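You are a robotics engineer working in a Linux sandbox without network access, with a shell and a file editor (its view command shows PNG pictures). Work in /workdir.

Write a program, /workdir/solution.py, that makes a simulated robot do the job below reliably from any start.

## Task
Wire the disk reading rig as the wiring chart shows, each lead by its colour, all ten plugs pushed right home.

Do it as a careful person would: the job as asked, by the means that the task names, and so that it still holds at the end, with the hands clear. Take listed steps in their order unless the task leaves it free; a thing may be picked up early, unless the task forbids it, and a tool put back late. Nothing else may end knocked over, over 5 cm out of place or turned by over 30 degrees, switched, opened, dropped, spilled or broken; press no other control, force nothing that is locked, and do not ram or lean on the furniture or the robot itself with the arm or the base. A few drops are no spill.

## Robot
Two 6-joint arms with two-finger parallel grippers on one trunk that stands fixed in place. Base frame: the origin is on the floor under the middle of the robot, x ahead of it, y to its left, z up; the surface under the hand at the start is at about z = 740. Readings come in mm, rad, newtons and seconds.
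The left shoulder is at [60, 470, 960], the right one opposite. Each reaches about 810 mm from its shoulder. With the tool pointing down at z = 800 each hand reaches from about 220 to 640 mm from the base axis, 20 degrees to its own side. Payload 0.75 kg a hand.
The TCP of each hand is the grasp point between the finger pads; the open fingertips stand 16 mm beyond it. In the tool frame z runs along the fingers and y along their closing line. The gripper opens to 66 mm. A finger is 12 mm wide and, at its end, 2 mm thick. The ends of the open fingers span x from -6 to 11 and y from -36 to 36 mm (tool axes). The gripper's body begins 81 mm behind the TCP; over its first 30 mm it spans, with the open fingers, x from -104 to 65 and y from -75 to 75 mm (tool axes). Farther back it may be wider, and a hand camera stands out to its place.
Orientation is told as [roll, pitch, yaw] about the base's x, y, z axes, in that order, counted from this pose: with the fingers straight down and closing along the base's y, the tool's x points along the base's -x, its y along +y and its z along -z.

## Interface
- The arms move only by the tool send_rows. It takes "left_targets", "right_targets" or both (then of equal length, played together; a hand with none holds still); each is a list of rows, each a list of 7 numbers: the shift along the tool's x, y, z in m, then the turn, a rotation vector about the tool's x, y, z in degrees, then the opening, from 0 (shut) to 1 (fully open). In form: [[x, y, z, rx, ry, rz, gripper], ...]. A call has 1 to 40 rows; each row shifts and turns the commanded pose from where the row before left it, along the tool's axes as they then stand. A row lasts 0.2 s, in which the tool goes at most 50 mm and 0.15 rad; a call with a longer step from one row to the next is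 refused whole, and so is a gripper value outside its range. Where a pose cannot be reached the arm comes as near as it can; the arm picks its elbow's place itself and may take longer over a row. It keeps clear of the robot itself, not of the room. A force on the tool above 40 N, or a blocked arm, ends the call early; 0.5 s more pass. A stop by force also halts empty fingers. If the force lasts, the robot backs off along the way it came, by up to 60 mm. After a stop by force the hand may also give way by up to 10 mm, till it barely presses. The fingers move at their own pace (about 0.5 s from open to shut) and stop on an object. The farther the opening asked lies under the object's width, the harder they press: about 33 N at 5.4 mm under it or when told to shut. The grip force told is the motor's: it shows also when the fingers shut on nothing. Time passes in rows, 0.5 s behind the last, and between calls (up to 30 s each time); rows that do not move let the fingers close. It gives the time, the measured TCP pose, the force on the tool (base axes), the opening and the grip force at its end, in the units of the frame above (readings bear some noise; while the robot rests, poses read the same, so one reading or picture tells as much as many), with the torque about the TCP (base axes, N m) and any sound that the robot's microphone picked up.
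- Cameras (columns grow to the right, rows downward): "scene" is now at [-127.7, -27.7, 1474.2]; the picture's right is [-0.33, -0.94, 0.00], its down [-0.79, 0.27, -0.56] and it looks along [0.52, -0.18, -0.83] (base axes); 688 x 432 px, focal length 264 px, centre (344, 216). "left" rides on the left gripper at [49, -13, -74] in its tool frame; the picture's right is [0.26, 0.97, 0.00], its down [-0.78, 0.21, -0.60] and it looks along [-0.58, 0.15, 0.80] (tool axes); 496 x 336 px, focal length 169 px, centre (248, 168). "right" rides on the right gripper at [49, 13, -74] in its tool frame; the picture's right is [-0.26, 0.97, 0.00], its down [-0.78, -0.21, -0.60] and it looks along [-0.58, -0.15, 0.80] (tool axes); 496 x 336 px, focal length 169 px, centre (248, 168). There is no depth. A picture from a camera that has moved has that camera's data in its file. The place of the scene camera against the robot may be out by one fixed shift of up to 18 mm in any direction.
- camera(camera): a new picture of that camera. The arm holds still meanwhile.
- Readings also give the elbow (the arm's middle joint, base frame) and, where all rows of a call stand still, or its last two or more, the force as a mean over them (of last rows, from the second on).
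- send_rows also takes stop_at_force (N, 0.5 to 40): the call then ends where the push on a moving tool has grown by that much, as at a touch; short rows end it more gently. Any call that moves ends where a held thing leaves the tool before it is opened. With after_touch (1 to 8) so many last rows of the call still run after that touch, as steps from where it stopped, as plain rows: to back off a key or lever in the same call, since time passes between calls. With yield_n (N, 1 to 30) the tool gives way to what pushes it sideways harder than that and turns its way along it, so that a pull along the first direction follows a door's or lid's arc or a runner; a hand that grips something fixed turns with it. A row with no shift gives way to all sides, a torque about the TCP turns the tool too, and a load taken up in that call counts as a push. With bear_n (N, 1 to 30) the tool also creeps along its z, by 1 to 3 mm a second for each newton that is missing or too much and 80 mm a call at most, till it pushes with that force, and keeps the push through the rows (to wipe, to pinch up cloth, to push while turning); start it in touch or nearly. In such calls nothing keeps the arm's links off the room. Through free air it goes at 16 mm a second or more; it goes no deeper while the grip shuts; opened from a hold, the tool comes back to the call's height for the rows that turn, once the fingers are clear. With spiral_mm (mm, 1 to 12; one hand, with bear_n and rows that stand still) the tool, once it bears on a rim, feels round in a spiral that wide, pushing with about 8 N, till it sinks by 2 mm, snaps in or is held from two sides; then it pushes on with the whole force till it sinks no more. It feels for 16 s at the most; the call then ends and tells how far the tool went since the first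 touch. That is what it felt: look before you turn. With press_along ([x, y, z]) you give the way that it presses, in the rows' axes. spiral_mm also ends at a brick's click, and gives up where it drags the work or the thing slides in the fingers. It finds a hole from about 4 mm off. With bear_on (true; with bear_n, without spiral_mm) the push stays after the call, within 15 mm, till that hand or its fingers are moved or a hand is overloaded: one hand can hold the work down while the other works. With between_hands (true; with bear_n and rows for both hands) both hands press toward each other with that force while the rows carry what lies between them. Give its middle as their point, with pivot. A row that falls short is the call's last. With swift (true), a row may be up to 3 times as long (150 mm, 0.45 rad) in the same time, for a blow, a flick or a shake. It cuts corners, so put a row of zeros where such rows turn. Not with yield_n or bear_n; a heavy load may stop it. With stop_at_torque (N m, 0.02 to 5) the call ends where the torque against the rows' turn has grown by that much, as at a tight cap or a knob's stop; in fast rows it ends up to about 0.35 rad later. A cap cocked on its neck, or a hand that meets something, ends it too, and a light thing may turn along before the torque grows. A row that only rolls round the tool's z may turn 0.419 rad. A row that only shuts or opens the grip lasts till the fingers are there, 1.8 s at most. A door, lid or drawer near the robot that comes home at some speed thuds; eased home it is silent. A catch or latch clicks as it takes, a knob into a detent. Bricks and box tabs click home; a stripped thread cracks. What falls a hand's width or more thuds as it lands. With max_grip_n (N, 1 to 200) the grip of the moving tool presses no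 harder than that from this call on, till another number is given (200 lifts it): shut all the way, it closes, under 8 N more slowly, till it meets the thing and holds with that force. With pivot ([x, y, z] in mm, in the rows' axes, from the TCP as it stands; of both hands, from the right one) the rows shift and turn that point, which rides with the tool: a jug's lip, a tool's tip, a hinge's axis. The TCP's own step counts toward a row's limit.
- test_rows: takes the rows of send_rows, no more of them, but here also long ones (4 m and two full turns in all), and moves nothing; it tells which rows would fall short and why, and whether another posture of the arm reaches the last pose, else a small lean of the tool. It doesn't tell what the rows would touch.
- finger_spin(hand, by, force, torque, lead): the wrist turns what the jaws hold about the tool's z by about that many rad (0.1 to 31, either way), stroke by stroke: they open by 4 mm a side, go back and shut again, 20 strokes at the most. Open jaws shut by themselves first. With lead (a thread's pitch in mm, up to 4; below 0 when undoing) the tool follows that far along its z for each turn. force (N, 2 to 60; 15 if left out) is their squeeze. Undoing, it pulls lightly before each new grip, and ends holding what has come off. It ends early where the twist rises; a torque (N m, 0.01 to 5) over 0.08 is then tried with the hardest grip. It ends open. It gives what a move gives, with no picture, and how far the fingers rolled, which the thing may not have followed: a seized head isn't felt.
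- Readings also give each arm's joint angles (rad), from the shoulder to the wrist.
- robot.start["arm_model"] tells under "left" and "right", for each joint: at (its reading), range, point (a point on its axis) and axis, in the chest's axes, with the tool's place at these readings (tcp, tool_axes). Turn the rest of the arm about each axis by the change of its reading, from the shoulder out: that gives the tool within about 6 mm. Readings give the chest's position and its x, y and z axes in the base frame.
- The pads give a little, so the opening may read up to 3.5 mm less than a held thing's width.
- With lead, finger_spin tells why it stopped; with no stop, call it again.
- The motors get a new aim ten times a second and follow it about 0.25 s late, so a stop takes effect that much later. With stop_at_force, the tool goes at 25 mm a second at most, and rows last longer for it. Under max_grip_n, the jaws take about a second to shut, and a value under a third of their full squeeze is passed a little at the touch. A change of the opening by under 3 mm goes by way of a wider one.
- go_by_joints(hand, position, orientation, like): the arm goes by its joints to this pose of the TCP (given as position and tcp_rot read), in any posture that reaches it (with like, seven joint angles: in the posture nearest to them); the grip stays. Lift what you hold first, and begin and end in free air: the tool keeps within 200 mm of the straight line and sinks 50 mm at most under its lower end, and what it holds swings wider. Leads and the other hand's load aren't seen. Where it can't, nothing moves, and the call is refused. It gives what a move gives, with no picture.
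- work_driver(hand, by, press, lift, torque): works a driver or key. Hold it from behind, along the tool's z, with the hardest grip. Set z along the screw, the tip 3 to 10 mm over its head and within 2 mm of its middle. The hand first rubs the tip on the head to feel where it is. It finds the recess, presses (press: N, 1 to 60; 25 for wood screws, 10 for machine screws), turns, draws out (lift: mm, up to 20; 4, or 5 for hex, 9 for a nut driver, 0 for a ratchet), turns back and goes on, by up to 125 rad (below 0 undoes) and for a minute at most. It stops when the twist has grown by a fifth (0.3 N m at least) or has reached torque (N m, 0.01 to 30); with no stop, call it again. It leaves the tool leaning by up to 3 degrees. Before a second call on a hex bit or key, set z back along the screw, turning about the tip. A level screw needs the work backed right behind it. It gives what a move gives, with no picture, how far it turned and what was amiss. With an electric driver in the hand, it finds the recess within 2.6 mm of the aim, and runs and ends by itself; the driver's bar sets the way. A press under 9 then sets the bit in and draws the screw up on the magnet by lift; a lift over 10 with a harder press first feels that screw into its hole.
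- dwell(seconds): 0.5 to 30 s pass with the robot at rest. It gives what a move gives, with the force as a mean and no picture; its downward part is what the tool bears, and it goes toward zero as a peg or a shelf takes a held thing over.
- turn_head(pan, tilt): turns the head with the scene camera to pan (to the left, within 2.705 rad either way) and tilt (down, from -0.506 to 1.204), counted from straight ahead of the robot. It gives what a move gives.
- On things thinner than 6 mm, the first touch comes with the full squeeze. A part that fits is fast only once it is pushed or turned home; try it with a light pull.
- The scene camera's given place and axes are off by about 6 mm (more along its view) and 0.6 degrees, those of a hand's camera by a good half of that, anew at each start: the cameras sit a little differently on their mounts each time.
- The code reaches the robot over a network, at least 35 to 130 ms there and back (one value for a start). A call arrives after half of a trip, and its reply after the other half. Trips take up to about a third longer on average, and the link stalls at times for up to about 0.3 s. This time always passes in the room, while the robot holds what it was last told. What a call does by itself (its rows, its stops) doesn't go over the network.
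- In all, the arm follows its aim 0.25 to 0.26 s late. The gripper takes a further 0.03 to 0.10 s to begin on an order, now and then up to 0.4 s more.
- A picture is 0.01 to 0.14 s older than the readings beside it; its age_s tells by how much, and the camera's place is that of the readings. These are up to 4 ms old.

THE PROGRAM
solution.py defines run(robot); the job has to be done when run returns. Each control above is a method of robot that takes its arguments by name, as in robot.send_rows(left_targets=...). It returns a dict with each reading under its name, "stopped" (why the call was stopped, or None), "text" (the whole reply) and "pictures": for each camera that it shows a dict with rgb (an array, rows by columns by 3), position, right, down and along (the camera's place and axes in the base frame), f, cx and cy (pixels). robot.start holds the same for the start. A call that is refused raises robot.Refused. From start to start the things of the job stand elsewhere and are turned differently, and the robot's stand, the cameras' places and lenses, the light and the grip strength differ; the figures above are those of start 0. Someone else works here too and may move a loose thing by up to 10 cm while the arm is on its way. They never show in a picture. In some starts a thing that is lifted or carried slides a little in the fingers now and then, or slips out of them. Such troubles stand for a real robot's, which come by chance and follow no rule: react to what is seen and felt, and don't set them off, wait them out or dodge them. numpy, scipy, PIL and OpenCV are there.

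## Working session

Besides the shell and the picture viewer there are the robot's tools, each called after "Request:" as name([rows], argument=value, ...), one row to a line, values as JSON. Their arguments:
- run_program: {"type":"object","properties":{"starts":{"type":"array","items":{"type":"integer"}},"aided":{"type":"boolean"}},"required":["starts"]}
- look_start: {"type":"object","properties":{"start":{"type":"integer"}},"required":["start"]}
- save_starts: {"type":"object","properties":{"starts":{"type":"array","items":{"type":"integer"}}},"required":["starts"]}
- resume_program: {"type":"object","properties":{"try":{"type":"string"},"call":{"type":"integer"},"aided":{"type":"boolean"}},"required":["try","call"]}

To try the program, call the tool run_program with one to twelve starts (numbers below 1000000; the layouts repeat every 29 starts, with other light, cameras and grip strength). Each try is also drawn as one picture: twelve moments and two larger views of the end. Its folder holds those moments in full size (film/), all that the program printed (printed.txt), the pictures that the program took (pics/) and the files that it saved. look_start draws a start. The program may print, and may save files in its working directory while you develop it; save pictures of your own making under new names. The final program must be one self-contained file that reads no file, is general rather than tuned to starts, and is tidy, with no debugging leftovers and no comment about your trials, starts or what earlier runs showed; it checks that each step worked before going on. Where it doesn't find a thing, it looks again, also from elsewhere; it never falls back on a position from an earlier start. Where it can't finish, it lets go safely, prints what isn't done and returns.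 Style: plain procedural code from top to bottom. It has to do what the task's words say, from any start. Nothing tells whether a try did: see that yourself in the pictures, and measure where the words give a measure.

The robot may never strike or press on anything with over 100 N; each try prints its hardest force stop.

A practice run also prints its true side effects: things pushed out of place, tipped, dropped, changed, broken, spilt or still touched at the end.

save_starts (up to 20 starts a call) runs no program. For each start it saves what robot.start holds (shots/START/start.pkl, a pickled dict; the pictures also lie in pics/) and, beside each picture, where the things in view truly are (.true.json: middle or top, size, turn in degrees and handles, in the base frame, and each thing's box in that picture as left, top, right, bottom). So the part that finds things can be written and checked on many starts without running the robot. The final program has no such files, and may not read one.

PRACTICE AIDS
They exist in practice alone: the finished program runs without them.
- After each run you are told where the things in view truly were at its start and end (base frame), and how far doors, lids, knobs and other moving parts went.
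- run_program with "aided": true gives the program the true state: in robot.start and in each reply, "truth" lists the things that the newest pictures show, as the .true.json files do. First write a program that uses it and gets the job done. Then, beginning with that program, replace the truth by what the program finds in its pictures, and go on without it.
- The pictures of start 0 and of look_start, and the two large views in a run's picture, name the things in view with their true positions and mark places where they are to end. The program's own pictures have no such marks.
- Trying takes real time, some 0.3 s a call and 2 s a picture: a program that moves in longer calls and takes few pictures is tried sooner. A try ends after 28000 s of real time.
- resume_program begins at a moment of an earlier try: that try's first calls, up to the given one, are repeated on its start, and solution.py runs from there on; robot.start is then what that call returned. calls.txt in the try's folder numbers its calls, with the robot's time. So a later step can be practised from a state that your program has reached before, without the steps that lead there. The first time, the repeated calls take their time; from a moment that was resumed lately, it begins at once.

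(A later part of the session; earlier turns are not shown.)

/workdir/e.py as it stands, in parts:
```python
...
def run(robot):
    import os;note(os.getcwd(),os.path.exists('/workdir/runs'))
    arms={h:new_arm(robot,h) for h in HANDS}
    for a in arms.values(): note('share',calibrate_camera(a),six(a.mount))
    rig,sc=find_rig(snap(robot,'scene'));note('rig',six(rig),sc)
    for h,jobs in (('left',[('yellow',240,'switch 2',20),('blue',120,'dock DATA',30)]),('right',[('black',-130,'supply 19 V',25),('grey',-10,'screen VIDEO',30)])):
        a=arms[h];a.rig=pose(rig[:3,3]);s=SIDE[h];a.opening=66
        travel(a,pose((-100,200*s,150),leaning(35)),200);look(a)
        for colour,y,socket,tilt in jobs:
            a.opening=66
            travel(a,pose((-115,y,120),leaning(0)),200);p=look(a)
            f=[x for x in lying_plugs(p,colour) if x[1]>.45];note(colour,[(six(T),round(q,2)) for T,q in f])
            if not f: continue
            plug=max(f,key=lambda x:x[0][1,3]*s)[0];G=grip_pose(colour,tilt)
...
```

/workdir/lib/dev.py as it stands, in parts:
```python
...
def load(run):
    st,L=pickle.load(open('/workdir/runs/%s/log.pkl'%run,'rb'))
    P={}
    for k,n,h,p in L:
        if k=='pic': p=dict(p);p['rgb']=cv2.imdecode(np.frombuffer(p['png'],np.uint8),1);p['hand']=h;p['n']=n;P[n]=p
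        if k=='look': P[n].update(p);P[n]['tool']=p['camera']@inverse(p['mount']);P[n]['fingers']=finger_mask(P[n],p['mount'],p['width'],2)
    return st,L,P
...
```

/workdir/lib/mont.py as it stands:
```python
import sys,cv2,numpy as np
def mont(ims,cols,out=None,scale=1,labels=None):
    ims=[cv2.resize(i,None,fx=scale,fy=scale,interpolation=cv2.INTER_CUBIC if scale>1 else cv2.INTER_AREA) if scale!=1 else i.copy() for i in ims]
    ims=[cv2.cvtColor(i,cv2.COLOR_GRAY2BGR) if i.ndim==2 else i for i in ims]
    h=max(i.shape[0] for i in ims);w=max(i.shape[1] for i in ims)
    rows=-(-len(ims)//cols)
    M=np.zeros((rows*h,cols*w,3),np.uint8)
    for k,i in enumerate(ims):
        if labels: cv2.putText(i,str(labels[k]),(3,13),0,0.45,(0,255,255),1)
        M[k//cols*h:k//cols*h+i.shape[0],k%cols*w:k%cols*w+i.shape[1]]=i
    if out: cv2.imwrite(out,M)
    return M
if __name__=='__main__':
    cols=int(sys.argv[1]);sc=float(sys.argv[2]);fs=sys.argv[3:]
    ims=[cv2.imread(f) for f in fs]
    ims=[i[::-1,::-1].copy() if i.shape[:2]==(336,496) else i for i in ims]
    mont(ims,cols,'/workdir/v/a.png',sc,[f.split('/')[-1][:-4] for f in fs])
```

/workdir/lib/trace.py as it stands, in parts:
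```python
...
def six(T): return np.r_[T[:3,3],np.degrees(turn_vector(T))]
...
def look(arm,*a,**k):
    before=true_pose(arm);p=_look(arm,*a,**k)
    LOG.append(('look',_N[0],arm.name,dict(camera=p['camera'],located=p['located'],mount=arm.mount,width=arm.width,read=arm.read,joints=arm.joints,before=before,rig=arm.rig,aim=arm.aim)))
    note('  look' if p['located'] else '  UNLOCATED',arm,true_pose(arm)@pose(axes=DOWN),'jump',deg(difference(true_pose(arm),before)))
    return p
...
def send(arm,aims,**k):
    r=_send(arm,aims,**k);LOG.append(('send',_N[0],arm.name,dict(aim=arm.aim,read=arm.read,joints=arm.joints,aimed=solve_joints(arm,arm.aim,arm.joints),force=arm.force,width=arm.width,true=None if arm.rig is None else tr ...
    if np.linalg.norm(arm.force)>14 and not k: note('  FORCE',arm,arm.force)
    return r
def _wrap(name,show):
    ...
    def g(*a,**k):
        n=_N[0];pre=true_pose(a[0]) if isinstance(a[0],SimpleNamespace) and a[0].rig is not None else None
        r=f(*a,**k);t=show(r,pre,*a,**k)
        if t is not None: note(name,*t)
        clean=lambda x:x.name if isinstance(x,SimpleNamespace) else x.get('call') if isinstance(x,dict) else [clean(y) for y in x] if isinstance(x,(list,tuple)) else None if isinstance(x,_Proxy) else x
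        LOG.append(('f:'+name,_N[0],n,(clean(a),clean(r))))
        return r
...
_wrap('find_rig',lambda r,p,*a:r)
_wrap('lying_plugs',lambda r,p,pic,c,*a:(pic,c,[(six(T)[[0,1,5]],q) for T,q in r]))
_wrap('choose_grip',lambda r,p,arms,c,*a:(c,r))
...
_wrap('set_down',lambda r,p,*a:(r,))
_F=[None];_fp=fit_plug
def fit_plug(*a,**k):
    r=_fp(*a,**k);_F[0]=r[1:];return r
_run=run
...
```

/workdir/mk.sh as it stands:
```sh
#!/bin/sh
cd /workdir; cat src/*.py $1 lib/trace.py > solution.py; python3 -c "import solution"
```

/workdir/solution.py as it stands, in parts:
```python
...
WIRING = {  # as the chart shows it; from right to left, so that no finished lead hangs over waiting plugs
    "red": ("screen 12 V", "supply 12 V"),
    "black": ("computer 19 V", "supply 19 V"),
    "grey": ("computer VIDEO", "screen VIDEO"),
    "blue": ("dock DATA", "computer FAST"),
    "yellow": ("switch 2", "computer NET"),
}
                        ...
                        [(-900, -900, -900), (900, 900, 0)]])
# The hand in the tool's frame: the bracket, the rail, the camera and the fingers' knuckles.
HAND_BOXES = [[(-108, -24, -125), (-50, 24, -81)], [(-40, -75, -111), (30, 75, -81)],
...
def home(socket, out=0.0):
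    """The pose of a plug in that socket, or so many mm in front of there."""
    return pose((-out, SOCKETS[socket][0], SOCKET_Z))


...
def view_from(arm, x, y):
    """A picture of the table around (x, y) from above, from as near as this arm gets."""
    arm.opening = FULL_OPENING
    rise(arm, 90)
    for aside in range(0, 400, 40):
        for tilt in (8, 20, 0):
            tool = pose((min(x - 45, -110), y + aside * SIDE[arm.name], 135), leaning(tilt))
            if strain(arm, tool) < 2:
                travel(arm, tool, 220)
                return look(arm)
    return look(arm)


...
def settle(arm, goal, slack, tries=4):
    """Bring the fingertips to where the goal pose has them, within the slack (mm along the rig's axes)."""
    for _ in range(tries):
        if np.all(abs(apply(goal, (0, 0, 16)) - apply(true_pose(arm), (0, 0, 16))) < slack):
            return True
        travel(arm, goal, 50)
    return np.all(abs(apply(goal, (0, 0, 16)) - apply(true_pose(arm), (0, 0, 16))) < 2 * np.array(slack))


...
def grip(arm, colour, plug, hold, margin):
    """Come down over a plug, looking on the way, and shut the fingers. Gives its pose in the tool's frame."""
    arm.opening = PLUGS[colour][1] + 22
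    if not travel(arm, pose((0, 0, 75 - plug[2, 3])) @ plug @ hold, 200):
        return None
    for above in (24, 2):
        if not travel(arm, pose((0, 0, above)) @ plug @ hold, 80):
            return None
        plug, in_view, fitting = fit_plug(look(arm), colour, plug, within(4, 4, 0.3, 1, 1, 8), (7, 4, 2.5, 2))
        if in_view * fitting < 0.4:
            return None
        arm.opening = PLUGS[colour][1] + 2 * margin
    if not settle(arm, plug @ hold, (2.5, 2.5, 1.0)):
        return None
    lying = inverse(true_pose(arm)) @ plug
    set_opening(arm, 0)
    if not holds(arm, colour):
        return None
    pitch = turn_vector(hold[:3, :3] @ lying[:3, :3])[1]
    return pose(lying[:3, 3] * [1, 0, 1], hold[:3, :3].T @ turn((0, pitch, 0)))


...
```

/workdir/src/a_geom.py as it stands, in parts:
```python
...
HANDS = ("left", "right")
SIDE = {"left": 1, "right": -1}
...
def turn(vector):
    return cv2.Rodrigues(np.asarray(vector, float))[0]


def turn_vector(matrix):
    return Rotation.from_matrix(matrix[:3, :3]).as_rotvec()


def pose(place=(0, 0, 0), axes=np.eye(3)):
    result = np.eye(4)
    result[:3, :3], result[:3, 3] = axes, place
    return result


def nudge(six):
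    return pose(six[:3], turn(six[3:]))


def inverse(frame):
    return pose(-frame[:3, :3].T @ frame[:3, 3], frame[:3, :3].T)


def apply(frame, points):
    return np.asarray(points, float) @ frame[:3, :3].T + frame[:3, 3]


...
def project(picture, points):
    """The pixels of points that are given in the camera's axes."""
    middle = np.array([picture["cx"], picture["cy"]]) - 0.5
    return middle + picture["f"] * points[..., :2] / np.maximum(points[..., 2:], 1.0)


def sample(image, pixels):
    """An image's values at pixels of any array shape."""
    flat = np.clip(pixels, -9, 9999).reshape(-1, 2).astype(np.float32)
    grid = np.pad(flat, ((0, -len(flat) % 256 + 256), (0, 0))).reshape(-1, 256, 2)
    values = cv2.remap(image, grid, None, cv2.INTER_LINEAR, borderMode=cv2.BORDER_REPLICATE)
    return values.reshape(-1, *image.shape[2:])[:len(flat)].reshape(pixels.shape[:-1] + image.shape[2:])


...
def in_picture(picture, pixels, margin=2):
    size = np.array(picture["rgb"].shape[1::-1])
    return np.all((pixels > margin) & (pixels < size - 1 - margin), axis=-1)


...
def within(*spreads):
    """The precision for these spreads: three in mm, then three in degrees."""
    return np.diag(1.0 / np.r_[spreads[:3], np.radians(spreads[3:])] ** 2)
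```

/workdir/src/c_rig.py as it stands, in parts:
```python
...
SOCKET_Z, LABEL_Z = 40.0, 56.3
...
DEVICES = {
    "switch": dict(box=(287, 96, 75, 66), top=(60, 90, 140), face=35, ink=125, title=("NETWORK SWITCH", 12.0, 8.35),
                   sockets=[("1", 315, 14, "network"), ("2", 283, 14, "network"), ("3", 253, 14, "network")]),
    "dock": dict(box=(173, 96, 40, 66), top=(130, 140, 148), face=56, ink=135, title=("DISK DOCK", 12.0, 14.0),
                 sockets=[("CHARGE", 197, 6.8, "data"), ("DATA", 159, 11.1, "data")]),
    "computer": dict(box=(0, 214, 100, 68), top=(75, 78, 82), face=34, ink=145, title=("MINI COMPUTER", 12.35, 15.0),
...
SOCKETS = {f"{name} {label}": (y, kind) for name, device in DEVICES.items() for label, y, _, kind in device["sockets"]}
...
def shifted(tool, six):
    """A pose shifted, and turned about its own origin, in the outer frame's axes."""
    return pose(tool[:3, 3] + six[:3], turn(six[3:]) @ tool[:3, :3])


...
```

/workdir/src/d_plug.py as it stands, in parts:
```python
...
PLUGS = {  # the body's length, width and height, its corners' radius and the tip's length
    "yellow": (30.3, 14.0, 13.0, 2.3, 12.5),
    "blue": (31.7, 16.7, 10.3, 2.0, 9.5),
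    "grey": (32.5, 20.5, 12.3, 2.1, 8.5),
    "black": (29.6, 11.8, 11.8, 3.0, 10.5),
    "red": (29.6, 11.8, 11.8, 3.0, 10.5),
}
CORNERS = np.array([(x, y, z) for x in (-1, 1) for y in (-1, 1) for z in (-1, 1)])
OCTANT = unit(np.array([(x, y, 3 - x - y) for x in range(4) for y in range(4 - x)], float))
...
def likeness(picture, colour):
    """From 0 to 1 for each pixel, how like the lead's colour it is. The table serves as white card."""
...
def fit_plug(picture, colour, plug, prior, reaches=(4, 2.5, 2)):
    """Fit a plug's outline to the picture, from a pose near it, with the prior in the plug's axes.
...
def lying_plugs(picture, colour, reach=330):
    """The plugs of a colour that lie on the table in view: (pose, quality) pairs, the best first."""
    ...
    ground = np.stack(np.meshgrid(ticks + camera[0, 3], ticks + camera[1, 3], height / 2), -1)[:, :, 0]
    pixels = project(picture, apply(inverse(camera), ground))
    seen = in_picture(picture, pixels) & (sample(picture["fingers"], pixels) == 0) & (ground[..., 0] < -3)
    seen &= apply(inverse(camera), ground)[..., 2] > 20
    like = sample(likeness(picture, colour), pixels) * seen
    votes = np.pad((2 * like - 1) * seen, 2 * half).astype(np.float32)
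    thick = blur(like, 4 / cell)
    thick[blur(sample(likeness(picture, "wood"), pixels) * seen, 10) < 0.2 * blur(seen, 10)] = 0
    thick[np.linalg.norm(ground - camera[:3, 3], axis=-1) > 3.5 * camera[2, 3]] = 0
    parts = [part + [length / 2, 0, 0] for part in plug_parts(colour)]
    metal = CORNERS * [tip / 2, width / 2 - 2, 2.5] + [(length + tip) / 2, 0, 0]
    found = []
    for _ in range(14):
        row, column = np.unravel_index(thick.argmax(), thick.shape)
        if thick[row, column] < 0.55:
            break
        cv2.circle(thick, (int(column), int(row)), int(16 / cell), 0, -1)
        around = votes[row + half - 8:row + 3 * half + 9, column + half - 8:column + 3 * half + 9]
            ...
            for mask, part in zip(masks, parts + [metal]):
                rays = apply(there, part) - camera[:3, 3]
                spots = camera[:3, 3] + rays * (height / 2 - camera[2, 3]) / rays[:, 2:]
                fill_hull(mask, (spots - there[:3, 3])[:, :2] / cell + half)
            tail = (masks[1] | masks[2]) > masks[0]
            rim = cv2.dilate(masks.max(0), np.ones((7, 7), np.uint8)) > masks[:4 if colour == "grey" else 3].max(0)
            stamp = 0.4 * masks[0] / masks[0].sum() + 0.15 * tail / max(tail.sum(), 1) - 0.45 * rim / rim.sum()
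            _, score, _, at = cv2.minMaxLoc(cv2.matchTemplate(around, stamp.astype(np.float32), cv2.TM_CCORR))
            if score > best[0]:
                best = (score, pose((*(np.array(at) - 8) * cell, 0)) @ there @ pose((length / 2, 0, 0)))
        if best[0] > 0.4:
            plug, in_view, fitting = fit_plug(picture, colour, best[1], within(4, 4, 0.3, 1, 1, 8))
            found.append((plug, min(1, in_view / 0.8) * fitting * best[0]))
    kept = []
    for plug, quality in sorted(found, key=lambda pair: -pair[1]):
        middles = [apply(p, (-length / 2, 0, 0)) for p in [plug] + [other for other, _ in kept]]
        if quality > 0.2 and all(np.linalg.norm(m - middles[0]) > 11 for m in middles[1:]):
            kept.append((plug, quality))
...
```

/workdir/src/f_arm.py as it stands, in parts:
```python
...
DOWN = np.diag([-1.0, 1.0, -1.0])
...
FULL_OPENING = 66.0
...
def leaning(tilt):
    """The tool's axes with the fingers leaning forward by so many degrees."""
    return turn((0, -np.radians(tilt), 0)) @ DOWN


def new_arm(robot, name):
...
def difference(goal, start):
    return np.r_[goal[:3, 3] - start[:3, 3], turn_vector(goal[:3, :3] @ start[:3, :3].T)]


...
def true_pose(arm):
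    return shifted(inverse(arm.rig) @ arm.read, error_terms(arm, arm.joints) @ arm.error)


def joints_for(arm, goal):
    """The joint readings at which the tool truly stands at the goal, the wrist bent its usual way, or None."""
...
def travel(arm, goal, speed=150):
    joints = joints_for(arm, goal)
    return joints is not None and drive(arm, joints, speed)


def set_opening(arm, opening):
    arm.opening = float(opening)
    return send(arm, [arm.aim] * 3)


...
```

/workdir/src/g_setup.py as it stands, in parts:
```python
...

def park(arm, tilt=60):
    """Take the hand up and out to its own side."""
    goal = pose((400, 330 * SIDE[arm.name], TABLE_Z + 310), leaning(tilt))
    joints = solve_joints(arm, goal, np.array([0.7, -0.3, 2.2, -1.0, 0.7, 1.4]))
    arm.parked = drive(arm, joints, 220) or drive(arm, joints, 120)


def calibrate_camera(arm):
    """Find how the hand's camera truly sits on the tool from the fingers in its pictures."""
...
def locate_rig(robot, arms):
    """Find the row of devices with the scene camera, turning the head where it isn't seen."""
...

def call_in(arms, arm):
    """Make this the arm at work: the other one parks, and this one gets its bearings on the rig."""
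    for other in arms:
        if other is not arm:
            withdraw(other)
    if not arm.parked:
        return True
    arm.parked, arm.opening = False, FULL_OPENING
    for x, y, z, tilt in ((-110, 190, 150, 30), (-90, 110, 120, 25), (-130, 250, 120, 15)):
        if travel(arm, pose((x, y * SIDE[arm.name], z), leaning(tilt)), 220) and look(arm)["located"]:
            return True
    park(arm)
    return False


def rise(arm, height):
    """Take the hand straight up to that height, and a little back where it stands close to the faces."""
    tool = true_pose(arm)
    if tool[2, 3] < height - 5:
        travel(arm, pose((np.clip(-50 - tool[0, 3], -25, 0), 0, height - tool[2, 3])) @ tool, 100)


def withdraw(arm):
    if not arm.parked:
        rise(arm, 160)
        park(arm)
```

```bash
cd /workdir && cat > src/h_job.py <<'E'
# ---------------------------------------------------------------- choosing a hand and a hold

WIRING = {  # as the chart shows it; from right to left, so that no finished lead hangs over waiting plugs
    "red": ("screen 12 V", "supply 12 V"),
    "black": ("computer 19 V", "supply 19 V"),
    "grey": ("computer VIDEO", "screen VIDEO"),
    "blue": ("dock DATA", "computer FAST"),
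    "yellow": ("switch 2", "computer NET"),
}
LEAD_OF = {socket: colour for colour, sockets in WIRING.items() for socket in sockets}
TILTS = range(15, 49, 3)
CARRY_Z = 62.0
CABLE = 4.0
BODY_MIDDLE = 15.0
AWAY = np.array([-0.26, 0, -0.97])  # in the tool's axes: the way on which the fingers sweep no further room
# Boxes as their lowest and highest corners: the devices, the disk in its dock, the monitor and the table.
OBSTACLES = np.array([[(0, y - w / 2, 0), (d, y + w / 2, h)] for y, w, d, h in (v["box"] for v in DEVICES.values())]
                     + [[(40, 125, 0), (80, 221, 130)], [(45, -236, 0), (60, -118, 159)],
                        [(-900, -900, -900), (900, 900, 0)]])
# The hand in the tool's frame: the bracket, the rail, the camera and the fingers' knuckles.
HAND_BOXES = [[(-108, -24, -125), (-50, 24, -81)], [(-40, -75, -111), (30, 75, -81)],
              [(42, -26, -95), (66, 26, -70)], [(-28, -44, -60), (20, 44, -40)]]
HAND_POINTS = np.concatenate([np.stack(np.meshgrid(*np.linspace(low, high, 7).T), -1).reshape(-1, 3)
                              for low, high in HAND_BOXES])


def home(socket, out=0.0):
    """The pose of a plug in that socket, or so many mm in front of there."""
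    return pose((-out, SOCKETS[socket][0], SOCKET_Z))


def apart(one, other):
    return np.linalg.norm((one - other)[:3, 3])


def hold_of(colour, tilt, back=BODY_MIDDLE):
    """The tool's pose in a plug's frame: the fingertips so far back from its front, just clear of the table."""
    length, _, height, _, _ = PLUGS[colour]
    level = (2 if back < length else 0.8) + 5.2 * np.sin(np.radians(tilt)) - height / 2
    return pose((-back, 0, level), leaning(tilt)) @ pose((0, 0, -16))


def clearance(tool):
    points = apply(tool, HAND_POINTS)[:, None]
    return np.linalg.norm(points - np.clip(points, OBSTACLES[:, 0], OBSTACLES[:, 1]), axis=-1).min()


def plug_points(plugs, but=None):
    """Points all over these (colour, pose) plugs, leaving out the one at the pose but."""
    points = [np.array([(0.0, 0.0, 999.0)])]
    for colour, plug in plugs:
        length, width, height, _, tip = PLUGS[colour]
        if but is None or apart(plug, but) > 11:
            body = [(x, y * width / 2, z * height / 2) for x in np.linspace(-length, 0, 6) for _, y, z in CORNERS[:4]]
            points.append(apply(plug, body + [(x, 0, 3) for x in (tip, -length - 7, -length - 14)]))
    return np.concatenate(points)


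def plugged(sockets):
    return [(LEAD_OF[socket], home(socket)) for socket in sockets]


def finger_room(tool, opening, points):
    """How far the points stay from the wedge that the open fingers fill."""
    x, y, z = apply(inverse(tool), points).T
    up = 16 - z
    return np.max([-up, x - 5.2 - 0.18 * up, -x - 5.2 - 0.37 * up, abs(y) - opening / 2 - 2 - 0.46 * up], axis=0).min()


def crowding(colour, plug, hold, others):
    """A cost for how near the fingers come to other plugs when they take this one."""
    room = finger_room(plug @ hold, PLUGS[colour][1] + 9, plug_points(others, plug))
    return max(0, (9 - room) / 3) ** 2 if room > 2.5 else np.inf


def strain(arm, *tools):
    """A cost for how near these poses bring the arm to its full reach, a straight wrist or an obstacle."""
    worst = 0.0
    for tool in tools:
        room = clearance(tool)
        joints = joints_for(arm, tool) if room > 5 else None
        if joints is None or joints[2] < 0.25 or joints[4] < 0.1:
            return np.inf
        parts = [(0.7 - joints[2]) / 0.2, (0.45 - joints[4]) / 0.15, (abs(joints[3]) - 1.4) / 0.5, (16 - room) / 5]
        worst = max(worst, np.sum(np.maximum(parts, 0) ** 2))
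    return worst


def strain_on_table(arm, plug, hold):
    return strain(arm, plug @ hold, plug @ hold @ pose(70 * AWAY))


def strain_at_socket(arm, socket, hold):
    """The fingers must stay off the face, and the soft arm has to aim well beyond it to push."""
    fingers = apply(home(socket) @ hold, [(-5.2, 0, 16), (-19, 0, -21)])
    if fingers[:, 0].max() > -2.5 or joints_for(arm, home(socket, -14) @ hold) is None:
        return np.inf
    return strain(arm, home(socket) @ hold, home(socket, 35) @ hold)


def cheapest_first(options):
    return sorted([option for option in options if option[0] < np.inf], key=lambda option: option[0])


def ways_in(job, socket):
    """The (cost, arm, hold) with which a plug can be pushed into this socket."""
    holds = {tilt: hold_of(LEAD_OF[socket], tilt) for tilt in TILTS}
    return cheapest_first((strain_at_socket(arm, socket, hold) + ((tilt - 22) / 15) ** 2 + 0.5 * arm.parked, arm, hold)
                          for arm in job.arms for tilt, hold in holds.items())


def choose_grip(job, colour, pairs, others):
    """The best (arm, hold, plug, socket) for any of the (plug, socket) pairs, or None.

    A lead's first plug should go away from its second one, so that it doesn't come to hang over it.
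    """
    options = []
    for plug, socket in pairs:
        gaps = [(SOCKETS[socket][0] - mate[1, 3]) * np.sign(plug[1, 3] - mate[1, 3])
                for mate, _ in pairs if mate is not plug]
        detour = apart(home(socket), plug) / 100 + sum(max(0, 60 - gap) / 8 for gap in gaps)
        for cost, arm, hold in ways_in(job, socket):
            cost += detour + strain_on_table(arm, plug, hold) + crowding(colour, plug, hold, others)
            options.append((cost, arm, hold, plug, socket))
    return next((option[1:] for option in cheapest_first(options)), None)


def free_places(job, colour, plug, others, picture):
    """(cost, pose) of places on the table to which a plug could be shifted."""
    bare = np.maximum(likeness(picture, "wood"), likeness(picture, colour))
    patch = [(x, y, 0) for x in range(-36, 9, 4) for y in range(-18, 19, 2)]
    near = plug_points(others, plug)[:, :2]
    anchors = [home(socket, 45) for socket in WIRING[colour] if socket in job.filled]
    options = []
    for x in (-70, -90, -110, -135):
        for y in plug[1, 3] + np.arange(-195, 196, 15):
            for heading in np.radians([0, -20, 20, -45, 45]):
                place = pose((x, y, plug[2, 3]), turn((0, 0, heading)))
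                if apart(place, plug) < 25 or abs(y) > 330 or any(apart(place, at) > 205 for at in anchors):
                    continue
                pixels = project(picture, apply(inverse(picture["camera"]) @ place, patch))
                seen = in_picture(picture, pixels) & (sample(picture["fingers"], pixels) == 0)
                clutter = np.where(seen, 1 - sample(bare, pixels), 0.15).mean()
                room = np.linalg.norm(plug_points([(colour, place)])[1:, None, :2] - near[1:], axis=-1).min(initial=30)
                step = difference(place, plug)
                cost = 12 * clutter + ((30 - room) / 10) ** 2 + np.linalg.norm(step[:3]) / 50 + abs(step[5])
                options.append((cost + abs(heading), place))
    return cheapest_first(options)


def choose_move(job, colour, plug, sockets, others, picture, by_cable):
    """The best (arm, hold, place) to shift a plug to where it can be taken to one of the sockets, or None."""
    length = PLUGS[colour][0]
    backs = [length + 19, length + 30] + ([] if by_cable else [BODY_MIDDLE])
    holds = [(back / 15 + ((tilt - 20) / 15) ** 2, hold_of(colour, tilt, back))
             for back in backs for tilt in range(0, 49, 8)]
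    there = [(c, p) for c, p in others if p[2, 3] < 20] + plugged(job.filled)
    grips = cheapest_first((cost + crowding(colour, plug, hold, there) + strain_on_table(arm, plug, hold), arm, hold)
                           for arm in job.arms for cost, hold in holds)
    takers = cheapest_first(way for socket in sockets for way in ways_in(job, socket))[:5]
    best = (np.inf, None)
    for cost, place in free_places(job, colour, plug, others, picture) if grips else []:
        if cost + grips[0][0] > best[0] - 1.5:
            break
        cost += min([extra - takers[0][0] + strain_on_table(arm, place, hold) + crowding(colour, place, hold, others)
                     for extra, arm, hold in takers], default=np.inf)
        for extra, arm, hold in grips:
            if cost + extra < best[0]:
                total = cost + extra + strain_on_table(arm, place, hold)
                best = min(best, (total, (arm, hold, place)), key=lambda option: option[0])
    return best[1]


# ---------------------------------------------------------------- looking for plugs

def view_from(arm, x, y):
    """A picture of the table around (x, y) from above, from as near as this arm gets."""
    rise(arm, 90)
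    arm.opening = FULL_OPENING
    for aside in range(0, 400, 40):
        for tilt in (16, 8, 26, 0):
            tool = pose((min(x - 40, -105), y + aside * SIDE[arm.name], 140), leaning(tilt))
            if strain(arm, tool) < 2:
                travel(arm, tool, 220)
                return look(arm)
    return look(arm)


def view(job, x, y):
    """A picture around (x, y) by the hand on that side, or by the one at work if it is near enough."""
    side = apply(job.arms[0].rig, (x, y, 0))[1]
    for arm in sorted(job.arms, key=lambda a: 160 * a.parked - side * SIDE[a.name]):
        if call_in(job.arms, arm):
            return view_from(arm, x, y)
    raise GiveUp("neither hand's camera finds the devices")


def survey(job, colour, count):
    """That many loose plugs of a lead from left to right, and the picture that shows the best of them.

    It looks first where the lead was last seen, then all along the table.
    """
    hint = job.hints[colour]
    places = [hint] + sorted([(x, y) for x in (-70, -200) for y in range(-330, 331, 110)],
                             key=lambda place: np.hypot(*np.subtract(place, hint)))
    found, visited = [], []
    while places and len(visited) < 18:
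        if sum(quality > (0.46 if len(visited) < 3 else 0.3) for quality, _, _ in found) >= count:
            break
        x, y = places.pop(0)
        if all(np.hypot(x - a, y - b) > 30 for a, b in visited):
            visited.append((x, y))
            picture = view(job, x, y)
            for plug, quality in lying_plugs(picture, colour)[:3][::-1]:
                middle = plug @ pose((-BODY_MIDDLE, 0, 0))
                same = [apart(middle, other @ pose((-BODY_MIDDLE, 0, 0))) < 12 for _, other, _ in found]
                if all(quality > old[0] for old, twin in zip(found, same) if twin):
                    found = [old for old, twin in zip(found, same) if not twin] + [(quality, plug, picture)]
                    places = [middle[:2, 3]] * int(quality <= 0.46) + places
    found = sorted(found, key=lambda entry: -entry[0])[:count]
    return sorted([plug for _, plug, _ in found], key=lambda plug: -plug[1, 3]), found[0][2] if found else None


def plugs_around(job, picture):
    """The (colour, pose) of the plugs in the sockets and of the loose ones in this picture."""
    others = plugged(job.filled)
    for colour, sockets in WIRING.items():
        loose = len(set(sockets) - job.filled)
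        seen = [plug for plug, quality in lying_plugs(picture, colour)[:loose] if quality > 0.3] if loose else []
        others += [(colour, plug) for plug in seen]
        if seen:
            job.hints[colour] = np.mean(seen, axis=0)[:2, 3]
    return others


def in_socket(picture, socket):
    """The pose of the right plug as the picture shows it in this socket, or None."""
    for out in (0, 5, 10):
        plug, in_view, fitting = fit_plug(picture, LEAD_OF[socket], home(socket, out), within(3, 0.7, 0.5, 1, 1.5, 2))
        if in_view * fitting > 0.55:
            return plug
    return None


# ---------------------------------------------------------------- taking and shifting a plug

def tip_error(arm, goal):
    return abs(apply(goal, (0, 0, 16)) - apply(true_pose(arm), (0, 0, 16)))


def reach(arm, goal, speed):
    """Move the tool to the goal. False if something keeps it from there."""
    for _ in range(2):
        if travel(arm, goal, speed) and tip_error(arm, goal).max() < 8:
            return True
        if np.linalg.norm(arm.force) > 15 or arm.width < 1:
            break
    return False


def settle(arm, goal, slack, tries=4):
    """Bring the fingertips to where the goal pose has them, within the slack (mm along the rig's axes)."""
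    for _ in range(tries):
        if np.all(tip_error(arm, goal) < slack):
            return True
        travel(arm, goal, 50)
    return np.all(tip_error(arm, goal) < 2 * np.array(slack))


def holds(arm, thickness):
    return -2.5 < arm.width - thickness < 0.8


def let_go(arm, colour):
    if arm.opening == 0:
        set_opening(arm, max(arm.width, PLUGS[colour][1]) + 12)
    rise(arm, true_pose(arm)[2, 3] + 45)


def grip(arm, colour, plug, hold, opening):
    """Come down over a plug, looking on the way, and shut the fingers. Gives its pose in the tool's frame."""
    length, width = PLUGS[colour][:2]
    arm.opening = opening + 8
    if not reach(arm, plug @ hold @ pose(70 * AWAY), 200):
        return None
    for above in (25, 2):
        if not reach(arm, plug @ hold @ pose(above * AWAY), 80):
            return None
        plug, in_view, fitting = fit_plug(look(arm), colour, plug, within(4, 4, 0.3, 1, 1, 8), (7, 4, 2.5, 2))
        if in_view * fitting < 0.35:
            return None
        arm.opening = opening
    if not settle(arm, plug @ hold, (2.5, 2.0, 1.0)):
        return None
    lying = inverse(true_pose(arm)) @ plug
    set_opening(arm, 0)
    if not holds(arm, width if apply(hold, (0, 0, 16))[0] > -length else CABLE):
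        return None
    pitch = turn_vector(hold[:3, :3] @ lying[:3, :3])[1]
    return pose(lying[:3, 3] * [1, 0, 1], hold[:3, :3].T @ turn((0, pitch, 0)))


def carry(job, arm, held, place, height=CARRY_Z):
    """Take the held plug over a place at that height, first drawing it out from under other plugs."""
    plug = true_pose(arm) @ held
    stops = []
    if plug[0, 3] > -60 and any(abs(SOCKETS[socket][0] - plug[1, 3]) < 45 for socket in job.filled):
        plug = pose((-65 - plug[0, 3], 0, 4)) @ plug
        stops.append(plug)
    up = (plug @ inverse(held))[:3, :3] @ AWAY
    stops += [pose(up * (height - plug[2, 3]) / up[2]) @ plug, pose((0, 0, height - place[2, 3])) @ place]
    return all(reach(arm, stop @ inverse(held), 100) for stop in stops)


def set_down(job, arm, held, place):
    """A plug that hangs by its cable is drawn along the table."""
    height = CARRY_Z if arm.width > 2 * CABLE else place[2, 3] + 6
    return carry(job, arm, held, place, height) and reach(arm, pose((0, 0, 0.5)) @ place @ inverse(held), 60)


def opening_for(colour, plug, hold, others):
    narrow = PLUGS[colour][1] + 9
    return narrow + np.clip(2 * (finger_room(plug @ hold, narrow, plug_points(others, plug)) - 5), 0, 5)


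def shift_plug(job, colour, plug, sockets, others, picture, by_cable=False):
    """Lay a plug down where a hand can take it to its socket. False if there is no way to try that."""
    move = choose_move(job, colour, plug, sockets, others, picture, by_cable)
    if move is None or not call_in(job.arms, move[0]):
        return False
    arm, hold, place = move
    held = grip(arm, colour, plug, hold, opening_for(colour, plug, hold, others))
    if held is not None:
        set_down(job, arm, held, place)
        job.hints[colour] = (true_pose(arm) @ held)[:2, 3]
    let_go(arm, colour)
    return True


# ---------------------------------------------------------------- plugging in

def check_hold(arm, colour, held):
    """Look whether the plug has slid in the fingers. Gives its pose in the tool's frame, or None."""
    picture = look(arm)
    plug, _, fitting = fit_plug(picture, colour, picture["tool"] @ held, within(2, 0.3, 0.8, 1, 1, 0.7))
    fits = [(fitting + 0.08, plug)]
    for slide, pitch in ((0, 0), (0, 0.2), (0, -0.2), (6, 0), (-6, 0)):
        guess = picture["tool"] @ nudge(np.array([0, 0, 12, 0, pitch, 0])) @ pose((0, 0, -12)) @ held
        plug, _, fitting = fit_plug(picture, colour, guess @ pose((slide, 0, 0)), within(3, 0.3, 2, 1, 6, 0.7))
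        fits.append((fitting, plug))
    fitting, plug = max(fits, key=lambda fit: fit[0])
    return inverse(picture["tool"]) @ plug if holds(arm, PLUGS[colour][1]) and fitting > 0.4 else None


def push(arm, held, socket, **options):
    """Press the held plug along its tip. Gives how far it then stands out of the socket."""
    if send(arm, [arm.aim] * 2, press_along=held[:3, 0].tolist(), **options):
        arm.aim = pose(arm.rig[:3, 0] * 6) @ arm.read
    return -(inverse(home(socket)) @ true_pose(arm) @ held)[0, 3]


def plug_in(arm, held, socket):
    """From in front of its socket, push the held plug in till it snaps home."""
    colour = LEAD_OF[socket]
    width, tip = PLUGS[colour][1], PLUGS[colour][4]
    for level in (-0.6, 1.4, -2.4):
        for gap in (22, 10, 5, 1.5):
            goal = pose((0, 0, level)) @ home(socket, tip + gap) @ inverse(held)
            if not reach(arm, goal, 50):
                return False
            if gap == 10:
                held = check_hold(arm, colour, held)
                if held is None or strain_at_socket(arm, socket, inverse(held)) == np.inf:
                    return False
        settle(arm, goal, (3, 1.4, 1.4), 2)
        arm.heard = ""
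        out = push(arm, held, socket, bear_n=18, spiral_mm=4)
        if holds(arm, width) and "snap" not in arm.heard and out < tip - 4:
            push(arm, held, socket, bear_n=26, spiral_mm=2)
        if "snap" in arm.heard or not holds(arm, width):
            break
    return "snap" in arm.heard


def note_socket(job, socket, plug):
    """Record what a picture shows in a socket. A plug that seems to stand out is pressed once more."""
    job.filled.discard(socket)
    job.home.discard(socket)
    if plug is not None:
        job.filled.add(socket)
        if -plug[0, 3] < (1.5 if socket in job.pressed else 0.6):
            job.home.add(socket)


def inspect(job, socket):
    """Look into a socket, from the sides too if no plug shows. Gives the plug's pose or None."""
    for aside in (0, 50, -50):
        plug = in_socket(view(job, -60, SOCKETS[socket][0] + aside), socket)
        if plug is not None:
            break
    note_socket(job, socket, plug)
    return plug


def press_home(job, socket):
    """Take hold of a plug that is in its socket but not home, and push it on."""
    colour = LEAD_OF[socket]
    plug, ways = inspect(job, socket), ways_in(job, socket)
    if plug is None or not ways or not call_in(job.arms, ways[0][1]):
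        return
    _, arm, hold = ways[0]
    held = grip(arm, colour, plug, hold, PLUGS[colour][1] + 12)
    if held is not None:
        arm.heard = ""
        if push(arm, held, socket, bear_n=22, spiral_mm=1.5) > 1 and "snap" not in arm.heard:
            plug_in(arm, held, socket)
        job.pressed.add(socket)
    let_go(arm, colour)
    inspect(job, socket)


def make_room(job, arm, plug, socket):
    """Check that a socket is empty, and shift a plug that it would shut in. True if nothing had to change."""
    picture = view_from(arm, -60, SOCKETS[socket][0])
    note_socket(job, socket, in_socket(picture, socket))
    if socket in job.filled:
        return False
    others = plugs_around(job, picture)
    for colour, other in others:
        shut_in = crowding(colour, other, hold_of(colour, 24), plugged([socket])) > 2
        if shut_in and other[2, 3] < 20 and apart(other, plug) > 11 and job.shifts.count(socket) < 2:
            job.shifts.append(socket)
            if shift_plug(job, colour, other, set(WIRING[colour]) - job.filled, others + plugged([socket]), picture):
                return False
    return True


def take_to_socket(job, arm, hold, plug, socket, opening):
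    """Pick a plug up and plug it in, or else lay it back. True if it ends in the socket."""
    colour = LEAD_OF[socket]
    held = grip(arm, colour, plug, hold, opening)
    if held is None:
        let_go(arm, colour)
        return False
    snapped = carry(job, arm, held, home(socket, PLUGS[colour][4] + 26)) and plug_in(arm, held, socket)
    if not snapped and holds(arm, PLUGS[colour][1]):
        reach(arm, pose((-25, 0, 0)) @ true_pose(arm), 50)
        set_down(job, arm, held, pose((min(0, -80 - plug[0, 3]), 0, 0)) @ plug)
    let_go(arm, colour)
    job.pressed.discard(socket)
    note_socket(job, socket, in_socket(look(arm), socket))
    if snapped and socket not in job.home:
        inspect(job, socket)
    if not snapped:
        job.home.discard(socket)
    return socket in job.filled


def wire_lead(job, colour):
    """Plug in what is loose of one lead. After a miss it grips higher and narrower, then shifts the plug."""
    misses = 0
    for _ in range(10):
        for socket in job.filled.intersection(WIRING[colour]) - job.home:
            press_home(job, socket)
        sockets = [socket for socket in WIRING[colour] if socket not in job.filled]
        plugs, picture = survey(job, colour, len(sockets))
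        if not plugs:
            return
        others = plugs_around(job, picture)
        pairs = list(zip(plugs, sockets)) if len(plugs) == 2 else [(plugs[0], socket) for socket in sockets]
        choice = choose_grip(job, colour, pairs, others)
        if choice is None or misses % 3 == 2:
            if any(shift_plug(job, colour, plug, [socket], others, picture, misses % 3 == 2) for plug, socket in pairs):
                misses += misses % 3 == 2
                continue
        if choice is None:
            return
        arm, hold, plug, socket = choice
        if call_in(job.arms, arm) and make_room(job, arm, plug, socket):
            opening = opening_for(colour, plug, hold, others)
            if misses % 3 == 1:
                hold, opening = pose((0, 0, 2.5)) @ hold, PLUGS[colour][1] + 9
            misses = 0 if take_to_socket(job, arm, hold, plug, socket, opening) else misses + 1


def run(robot):
    job = SimpleNamespace(
        arms=[new_arm(robot, name) for name in HANDS], filled=set(), home=set(), pressed=set(), shifts=[],
        hints={colour: (-100, np.mean([SOCKETS[s][0] for s in sockets])) for colour, sockets in WIRING.items()})
    try:
        get_ready(robot, job.arms)
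        for _ in range(4):
            for colour in WIRING:
                wire_lead(job, colour)
            for socket in sorted(LEAD_OF, key=lambda name: -SOCKETS[name][0]):
                inspect(job, socket)
            if len(job.home) == len(LEAD_OF):
                break
    except (GiveUp, robot.Refused) as trouble:
        print("Cannot go on:", trouble)
    for arm in job.arms:
        if arm.opening == 0:
            set_opening(arm, 35)
        withdraw(arm)
    missing = [f"{colour} plug in {socket}" for socket, colour in LEAD_OF.items() if socket not in job.home]
    print("Not done: " + ", ".join(missing) if missing else "All ten plugs are home.")
E
python3 - <<'E'
s=open('/workdir/src/g_setup.py').read()
s=s.replace('''def park(arm''','''class GiveUp(Exception):
    """Something that the whole job depends on has failed."""


def park(arm''')
s=s.replace('''def call_in(''','''def get_ready(robot, arms):
    if not all([calibrate_camera(arm) for arm in arms]):
        raise GiveUp("a hand's camera doesn't show its fingers")
    if not locate_rig(robot, arms):
        raise GiveUp("the row of devices isn't to be seen")


def call_in(''')
open('/workdir/src/g_setup.py','w').write(s)
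s=open('/workdir/src/d_plug.py').read()
s=s.replace('''    thick[np.linalg.norm(ground - camera[:3, 3], axis=-1) > 3.5 * camera[2, 3]] = 0
''','''    thick[(np.linalg.norm(ground - camera[:3, 3], axis=-1) > 3.5 * camera[2, 3]) | (ground[..., 1] > TABLE_END)] = 0
''')
s=s.replace('''CORNERS = np''','''TABLE_END = 372.0  # on the left, just past the row of devices
CORNERS = np''',1)
s=s.replace('''            if score > best[0]:
''','''            score *= 1 if np.cos(yaw) > -0.2 else 0.85  # plugs seldom point away from the devices
            if score > best[0]:
''')
open('/workdir/src/d_plug.py','w').write(s)
s=open('/workdir/lib/trace.py').read()
a=s.index("_wrap('lying_plugs'");b=s.index("_F=[None]")
s=s[:a]+'''_xy=lambda T:six(T)[[0,1,5]]
_h=lambda h:'tilt %d back %d'%(round(np.degrees(np.arctan2(h[0,2],-h[2,2]))),round(-apply(h,(0,0,16))[0]))
_wrap('lying_plugs',lambda r,p,pic,c,*a:(pic,c,[(_xy(T),q) for T,q in r]) if r else None)
_wrap('survey',lambda r,p,j,c,n:(c,n,[_xy(T) for T in r[0]],r[1],'' if len(r[0])==n else 'FAILED') if n else None)
_wrap('choose_grip',lambda r,p,j,c,*a:(c,'NONE') if r is None else (c,r[0],_h(r[1]),_xy(r[2]),r[3]))
_wrap('choose_move',lambda r,p,j,c,plug,*a:(c,'MOVE',_xy(plug),'NONE') if r is None else (c,'MOVE',_xy(plug),r[0],_h(r[1]),_xy(r[2])))
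_wrap('travel',lambda r,p,arm,goal,*a:None if r else ('FAILED',arm,goal@pose(axes=DOWN),joints_for(arm,goal)))
_wrap('reach',lambda r,p,arm,goal,*a:None if r else ('FAILED',arm,goal@pose(axes=DOWN),tip_error(arm,goal),arm.force,arm.width))
_wrap('settle',lambda r,p,arm,goal,*a:('' if r else 'FAILED',apply(p,(0,0,16))-apply(goal,(0,0,16)),'->',apply(true_pose(arm),(0,0,16))-apply(goal,(0,0,16))))
_wrap('grip',lambda r,p,arm,c,plug,hold,*a:(c,'FAILED' if r is None else hold@r,'width',arm.width,_F[0],'q',arm.joints[2:5]))
_wrap('check_hold',lambda r,p,arm,c,held:('FAILED' if r is None else inverse(held)@r,'SLID' if r is not None and apart(r,held)>3 else '',np.array([f[1] for f in _F[5::-1]])*10))
_wrap('push',lambda r,p,arm,held,s,**k:(s,'from',(inverse(home(s))@p@held@pose((PLUGS[LEAD_OF[s]][4],0,0)))[:3,3],'to',(inverse(home(s))@true_pose(arm)@held)[:3,3],arm.force,arm.width,'' if 'snap' in arm.heard else 'NOSNAP'))
_wrap('plug_in',lambda r,p,arm,held,s,*a:(s,'OK' if r else 'FAILED'))
_wrap('in_socket',lambda r,p,pic,s:(s,'empty' if r is None else inverse(home(s))@r,_F[0]))
_wrap('set_down',lambda r,p,*a:(r,))
_wrap('press_home',lambda r,p,j,s:('REPRESS',s,s in j.home))
'''+s[b:]
s=s.replace("r=_fp(*a,**k);_F[0]=r[1:];return r","r=_fp(*a,**k);_F.insert(0,r[1:]);return r")
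s=s.replace("pre=true_pose(a[0]) if isinstance(a[0],SimpleNamespace) and a[0].rig is not None else None","pre=true_pose(a[0]) if getattr(a[0],'rig',None) is not None else None")
s=s.replace("clean=lambda x:x.name if","clean=lambda x:getattr(x,'name',None) or set(x.filled) if")
open('/workdir/lib/trace.py','w').write(s)
E
./mk.sh
cat > t2.py <<'E'
exec(open('lib/dev.py').read())
np.set_printoptions(precision=0)
LAY=pickle.load(open('lay.pkl','rb'))
_h=lambda h:'%d/%d'%(round(np.degrees(np.arctan2(h[0,2],-h[2,2]))),round(-apply(h,(0,0,16))[0]))
pic=load('009_start1')[2][16];pic['fingers'][:]=1
for s in map(int,sys.argv[1:]):
    st=pickle.load(open('shots/%d/start.pkl'%s,'rb'));rb=SimpleNamespace(start=st)
    job=SimpleNamespace(arms=[new_arm(rb,n) for n in HANDS],filled=set())
    for a in job.arms: a.rig=pose((-8,0,0))@LAY[s][0]
    loose=[(c,pose((8,0,0))@T) for c,T in LAY[s][1]];o=[];t0=time.time()
    for c in WIRING:
        for k in range(5):
            so=[x for x in WIRING[c] if x not in job.filled]
            if not so: break
            pl=sorted([T for cc,T in loose if cc==c],key=lambda T:-T[1,3]);oth=loose+plugged(job.filled)
            r=choose_grip(job,c,list(zip(pl,so)),oth)
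            if r is None:
                t=time.time();m=choose_move(job,c,pl[0],so[:1],oth,pic,False)
                o.append('MOVE(%s %s>%s %.0fs)'%(c,six(pl[0])[[0,1,5]],m and (m[0].name[0],_h(m[1]),str(six(m[2])[[0,1,5]])),time.time()-t))
                if m is None: break
                loose=[(cc,m[2] if T is pl[0] else T) for cc,T in loose]
            else:
                a,h,T0,so=r
                o.append('%s%s:%.0f+%.0f'%(a.name[0].upper(),_h(h)[:2],strain_on_table(a,T0,h),strain_at_socket(a,so,h)))
                job.filled.add(so);loose=[(cc,T) for cc,T in loose if T is not T0]
                for cc,T in loose:
                    if crowding(cc,T,hold_of(cc,24),plugged([so]))>2: o.append('SHUT(%s)'%cc)
    print(s,' '.join(o),'%.0fs'%(time.time()-t0),flush=True)
E
(python3 t2.py 0 1 2 3 4 5 6 7 8 9 > o1.txt & python3 t2.py 10 11 12 13 14 15 16 17 18 19 > o2.txt; wait; cat o1.txt o2.txt)
```

```text
0 R27:0+0 R24:0+1 R24:0+0 SHUT(grey) R27:0+0 R27:0+0 R21:0+0 L21:0+0 L21:0+0 L24:0+0 L27:0+0 7s
1 R30:1+0 R18:1+0 R24:0+0 R24:0+1 R27:0+0 R21:0+0 L21:0+0 L21:0+0 L21:0+0 L21:0+0 7s
2 R15:0+0 R24:3+1 R24:0+0 R27:0+0 R27:0+0 R21:0+0 L21:0+0 L30:0+0 L18:1+0 L15:0+0 6s
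3 R21:0+0 R27:0+0 R27:0+0 R24:0+0 L21:0+0 MOVE(grey [-44.   6.  -9.]>('l', '24/15', '[-90.   6.   0.]') 2s) R27:0+0 L21:0+0 L15:0+0 L21:0+0 L15:0+0 10s
4 R15:3+0 R24:7+1 R24:0+0 R24:1+3 R27:0+1 R21:0+0 R24:0+0 L24:0+0 L21:0+0 MOVE(yellow [-116.  224.   -8.]>('l', '16/15', '[-110.  194.    0.]') 2s) R21:0+0 11s
5 R21:0+0 R27:0+0 R24:0+0 R27:0+0 R27:0+0 L21:0+0 L21:0+0 L21:0+0 SHUT(yellow) L33:0+0 L24:0+1 8s
6 R15:2+0 R27:6+0 R24:0+1 R24:0+0 R27:0+0 R21:0+0 L21:0+0 L21:0+0 L21:0+0 L21:0+0 8s
7 R27:0+0 R21:0+0 R24:0+0 R27:0+0 R27:0+0 R21:0+0 L21:0+0 L27:0+0 L21:0+0 L21:0+0 7s
8 R15:2+0 R24:5+1 R24:1+1 R24:0+0 R27:0+0 R21:0+0 L21:0+0 L21:0+0 L21:0+0 L21:0+0 7s
9 R27:0+0 R24:0+0 R27:0+0 R24:0+0 L30:1+0 MOVE(grey [-33.  38. -23.]>('l', '24/15', '[-70.  23.   0.]') 1s) R27:0+0 L21:0+0 L21:0+0 L15:0+0 L15:1+0 9s
10 R27:0+0 SHUT(red) R27:0+1 R24:0+0 R24:0+1 R27:0+0 R21:0+0 L27:0+0 L24:0+0 L24:0+0 L24:0+0 7s
11 R15:1+0 R21:4+4 R24:0+0 SHUT(grey) R24:0+1 R21:0+0 R45:4+0 L21:0+0 R21:0+0 L15:0+0 L15:0+0 8s
12 R21:0+0 R27:0+0 R24:0+0 R27:0+0 R27:0+0 L21:0+0 L21:0+0 L21:0+0 L15:1+0 L15:1+0 8s
13 R27:3+0 SHUT(black) R15:1+0 R24:0+0 R39:0+0 R27:0+0 L21:0+0 L21:0+0 L18:0+0 L18:1+0 L18:0+0 8s
14 R21:0+0 R27:0+0 R27:0+0 L36:1+0 R30:0+0 L21:0+0 L21:0+0 L21:0+0 L21:0+0 L21:0+0 9s
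15 R15:1+0 R24:3+1 R27:0+0 R24:0+0 R27:0+0 R21:0+0 L21:0+0 L21:0+0 L18:0+0 L21:0+0 8s
16 R15:3+0 R27:11+0 R24:0+0 R27:0+2 R27:0+0 R21:0+0 L24:0+0 L21:0+0 L18:0+0 L15:0+0 8s
17 R27:0+0 R21:1+0 R24:0+0 R27:0+0 R27:0+0 R21:0+0 L21:0+0 L21:0+0 L15:0+0 L18:0+0 7s
18 R21:0+0 R27:0+0 R27:0+0 MOVE(black [-123.  -79.    1.]>None 1s) L27:0+0 MOVE(grey [-91. -34. -25.]>('l', '24/15', '[-135.  -34.    0.]') 2s) R27:0+0 L21:0+0 L21:0+0 L15:0+0 L18:0+0 11s
19 R27:0+0 R24:0+1 R27:0+0 R24:0+0 R27:0+0 R21:0+0 L24:0+0 L24:0+0 L15:1+0 L15:0+0 8s
```

```bash
cd /workdir && cat > t3.py <<'E'
exec(open('lib/dev.py').read())
LAY=pickle.load(open('lay.pkl','rb'))
s=18
st=pickle.load(open('shots/%d/start.pkl'%s,'rb'));rb=SimpleNamespace(start=st)
for n in HANDS:
  arm=new_arm(rb,n);arm.rig=pose((-8,0,0))@LAY[s][0]
  for tilt in range(33,60,3):
    h=hold_of('black',tilt)
    print(n,tilt,[(round(clearance(T)),None if joints_for(arm,T) is None else joints_for(arm,T)[2:5]) for T in (home('computer 19 V',-14)@h,home('computer 19 V')@h,pose((-90,-82,6))@h)])
for r in ('006_start14','006_start2','006_start16','009_start1','009_start5','009_start8'):
    st,L,P=load(r);o=[]
    for p in P.values():
        if p.get('located'): o.append((p['read'][:3,3]-p['tool'][:3,3]))
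    print(r,np.mean(o,0),LAY[int(r.split('start')[1])][0][:3,3])
E
python3 t3.py
```

```text
left 33 [(25, None), (32, None), (41, array([ 1.04, -0.65,  0.87]))]
left 36 [(30, None), (39, None), (36, array([ 1.08, -0.74,  0.85]))]
left 39 [(34, None), (43, None), (31, array([ 1.11, -0.83,  0.84]))]
left 42 [(36, None), (45, array([ 0.7 , -0.73,  0.94])), (25, array([ 1.13, -0.92,  0.83]))]
left 45 [(37, None), (47, array([ 0.75, -0.82,  0.9 ])), (20, array([ 1.16, -1.  ,  0.83]))]
left 48 [(38, None), (48, array([ 0.8 , -0.91,  0.87])), (14, array([ 1.17, -1.09,  0.84]))]
left 51 [(39, None), (43, array([ 0.84, -1.  ,  0.86])), (9, array([ 1.19, -1.17,  0.85]))]
left 54 [(37, None), (37, array([ 0.87, -1.1 ,  0.85])), (3, array([ 1.2 , -1.25,  0.87]))]
left 57 [(32, None), (32, array([ 0.9 , -1.19,  0.85])), (0, array([ 1.21, -1.33,  0.9 ]))]
right 33 [(25, None), (32, None), (41, array([ 1.06, -0.66,  0.86]))]
right 36 [(30, None), (39, None), (36, array([ 1.09, -0.74,  0.84]))]
right 39 [(34, None), (43, array([ 0.65, -0.65,  0.97])), (31, array([ 1.12, -0.83,  0.83]))]
right 42 [(36, None), (45, array([ 0.72, -0.73,  0.93])), (25, array([ 1.15, -0.92,  0.83]))]
right 45 [(37, None), (47, array([ 0.77, -0.82,  0.89])), (20, array([ 1.17, -1.01,  0.83]))]
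right 48 [(38, None), (48, array([ 0.82, -0.92,  0.87])), (14, array([ 1.19, -1.1 ,  0.83]))]
right 51 [(39, array([ 0.77, -0.98,  0.86])), (43, array([ 0.86, -1.01,  0.85])), (9, array([ 1.2 , -1.18,  0.85]))]
right 54 [(37, array([ 0.81, -1.07,  0.85])), (37, array([ 0.89, -1.1 ,  0.85])), (3, array([ 1.21, -1.26,  0.87]))]
right 57 [(32, array([ 0.84, -1.17,  0.85])), (32, array([ 0.91, -1.2 ,  0.85])), (0, array([ 1.22, -1.33,  0.89]))]
006_start14 [548.18  88.47 738.99] [553.4  84.  740. ]
006_start2 [552.06 -19.27 739.92] [564.2 -21.  740. ]
006_start16 [451.43 -59.98 739.09] [445.4 -57.  740. ]
009_start1 [501.69 -15.18 739.77] [503. -24. 740.]
009_start5 [503.12  30.2  739.64] [508.4  36.  740. ]
009_start8 [501.82 -18.   739.63] [508.4 -24.  740. ]
```

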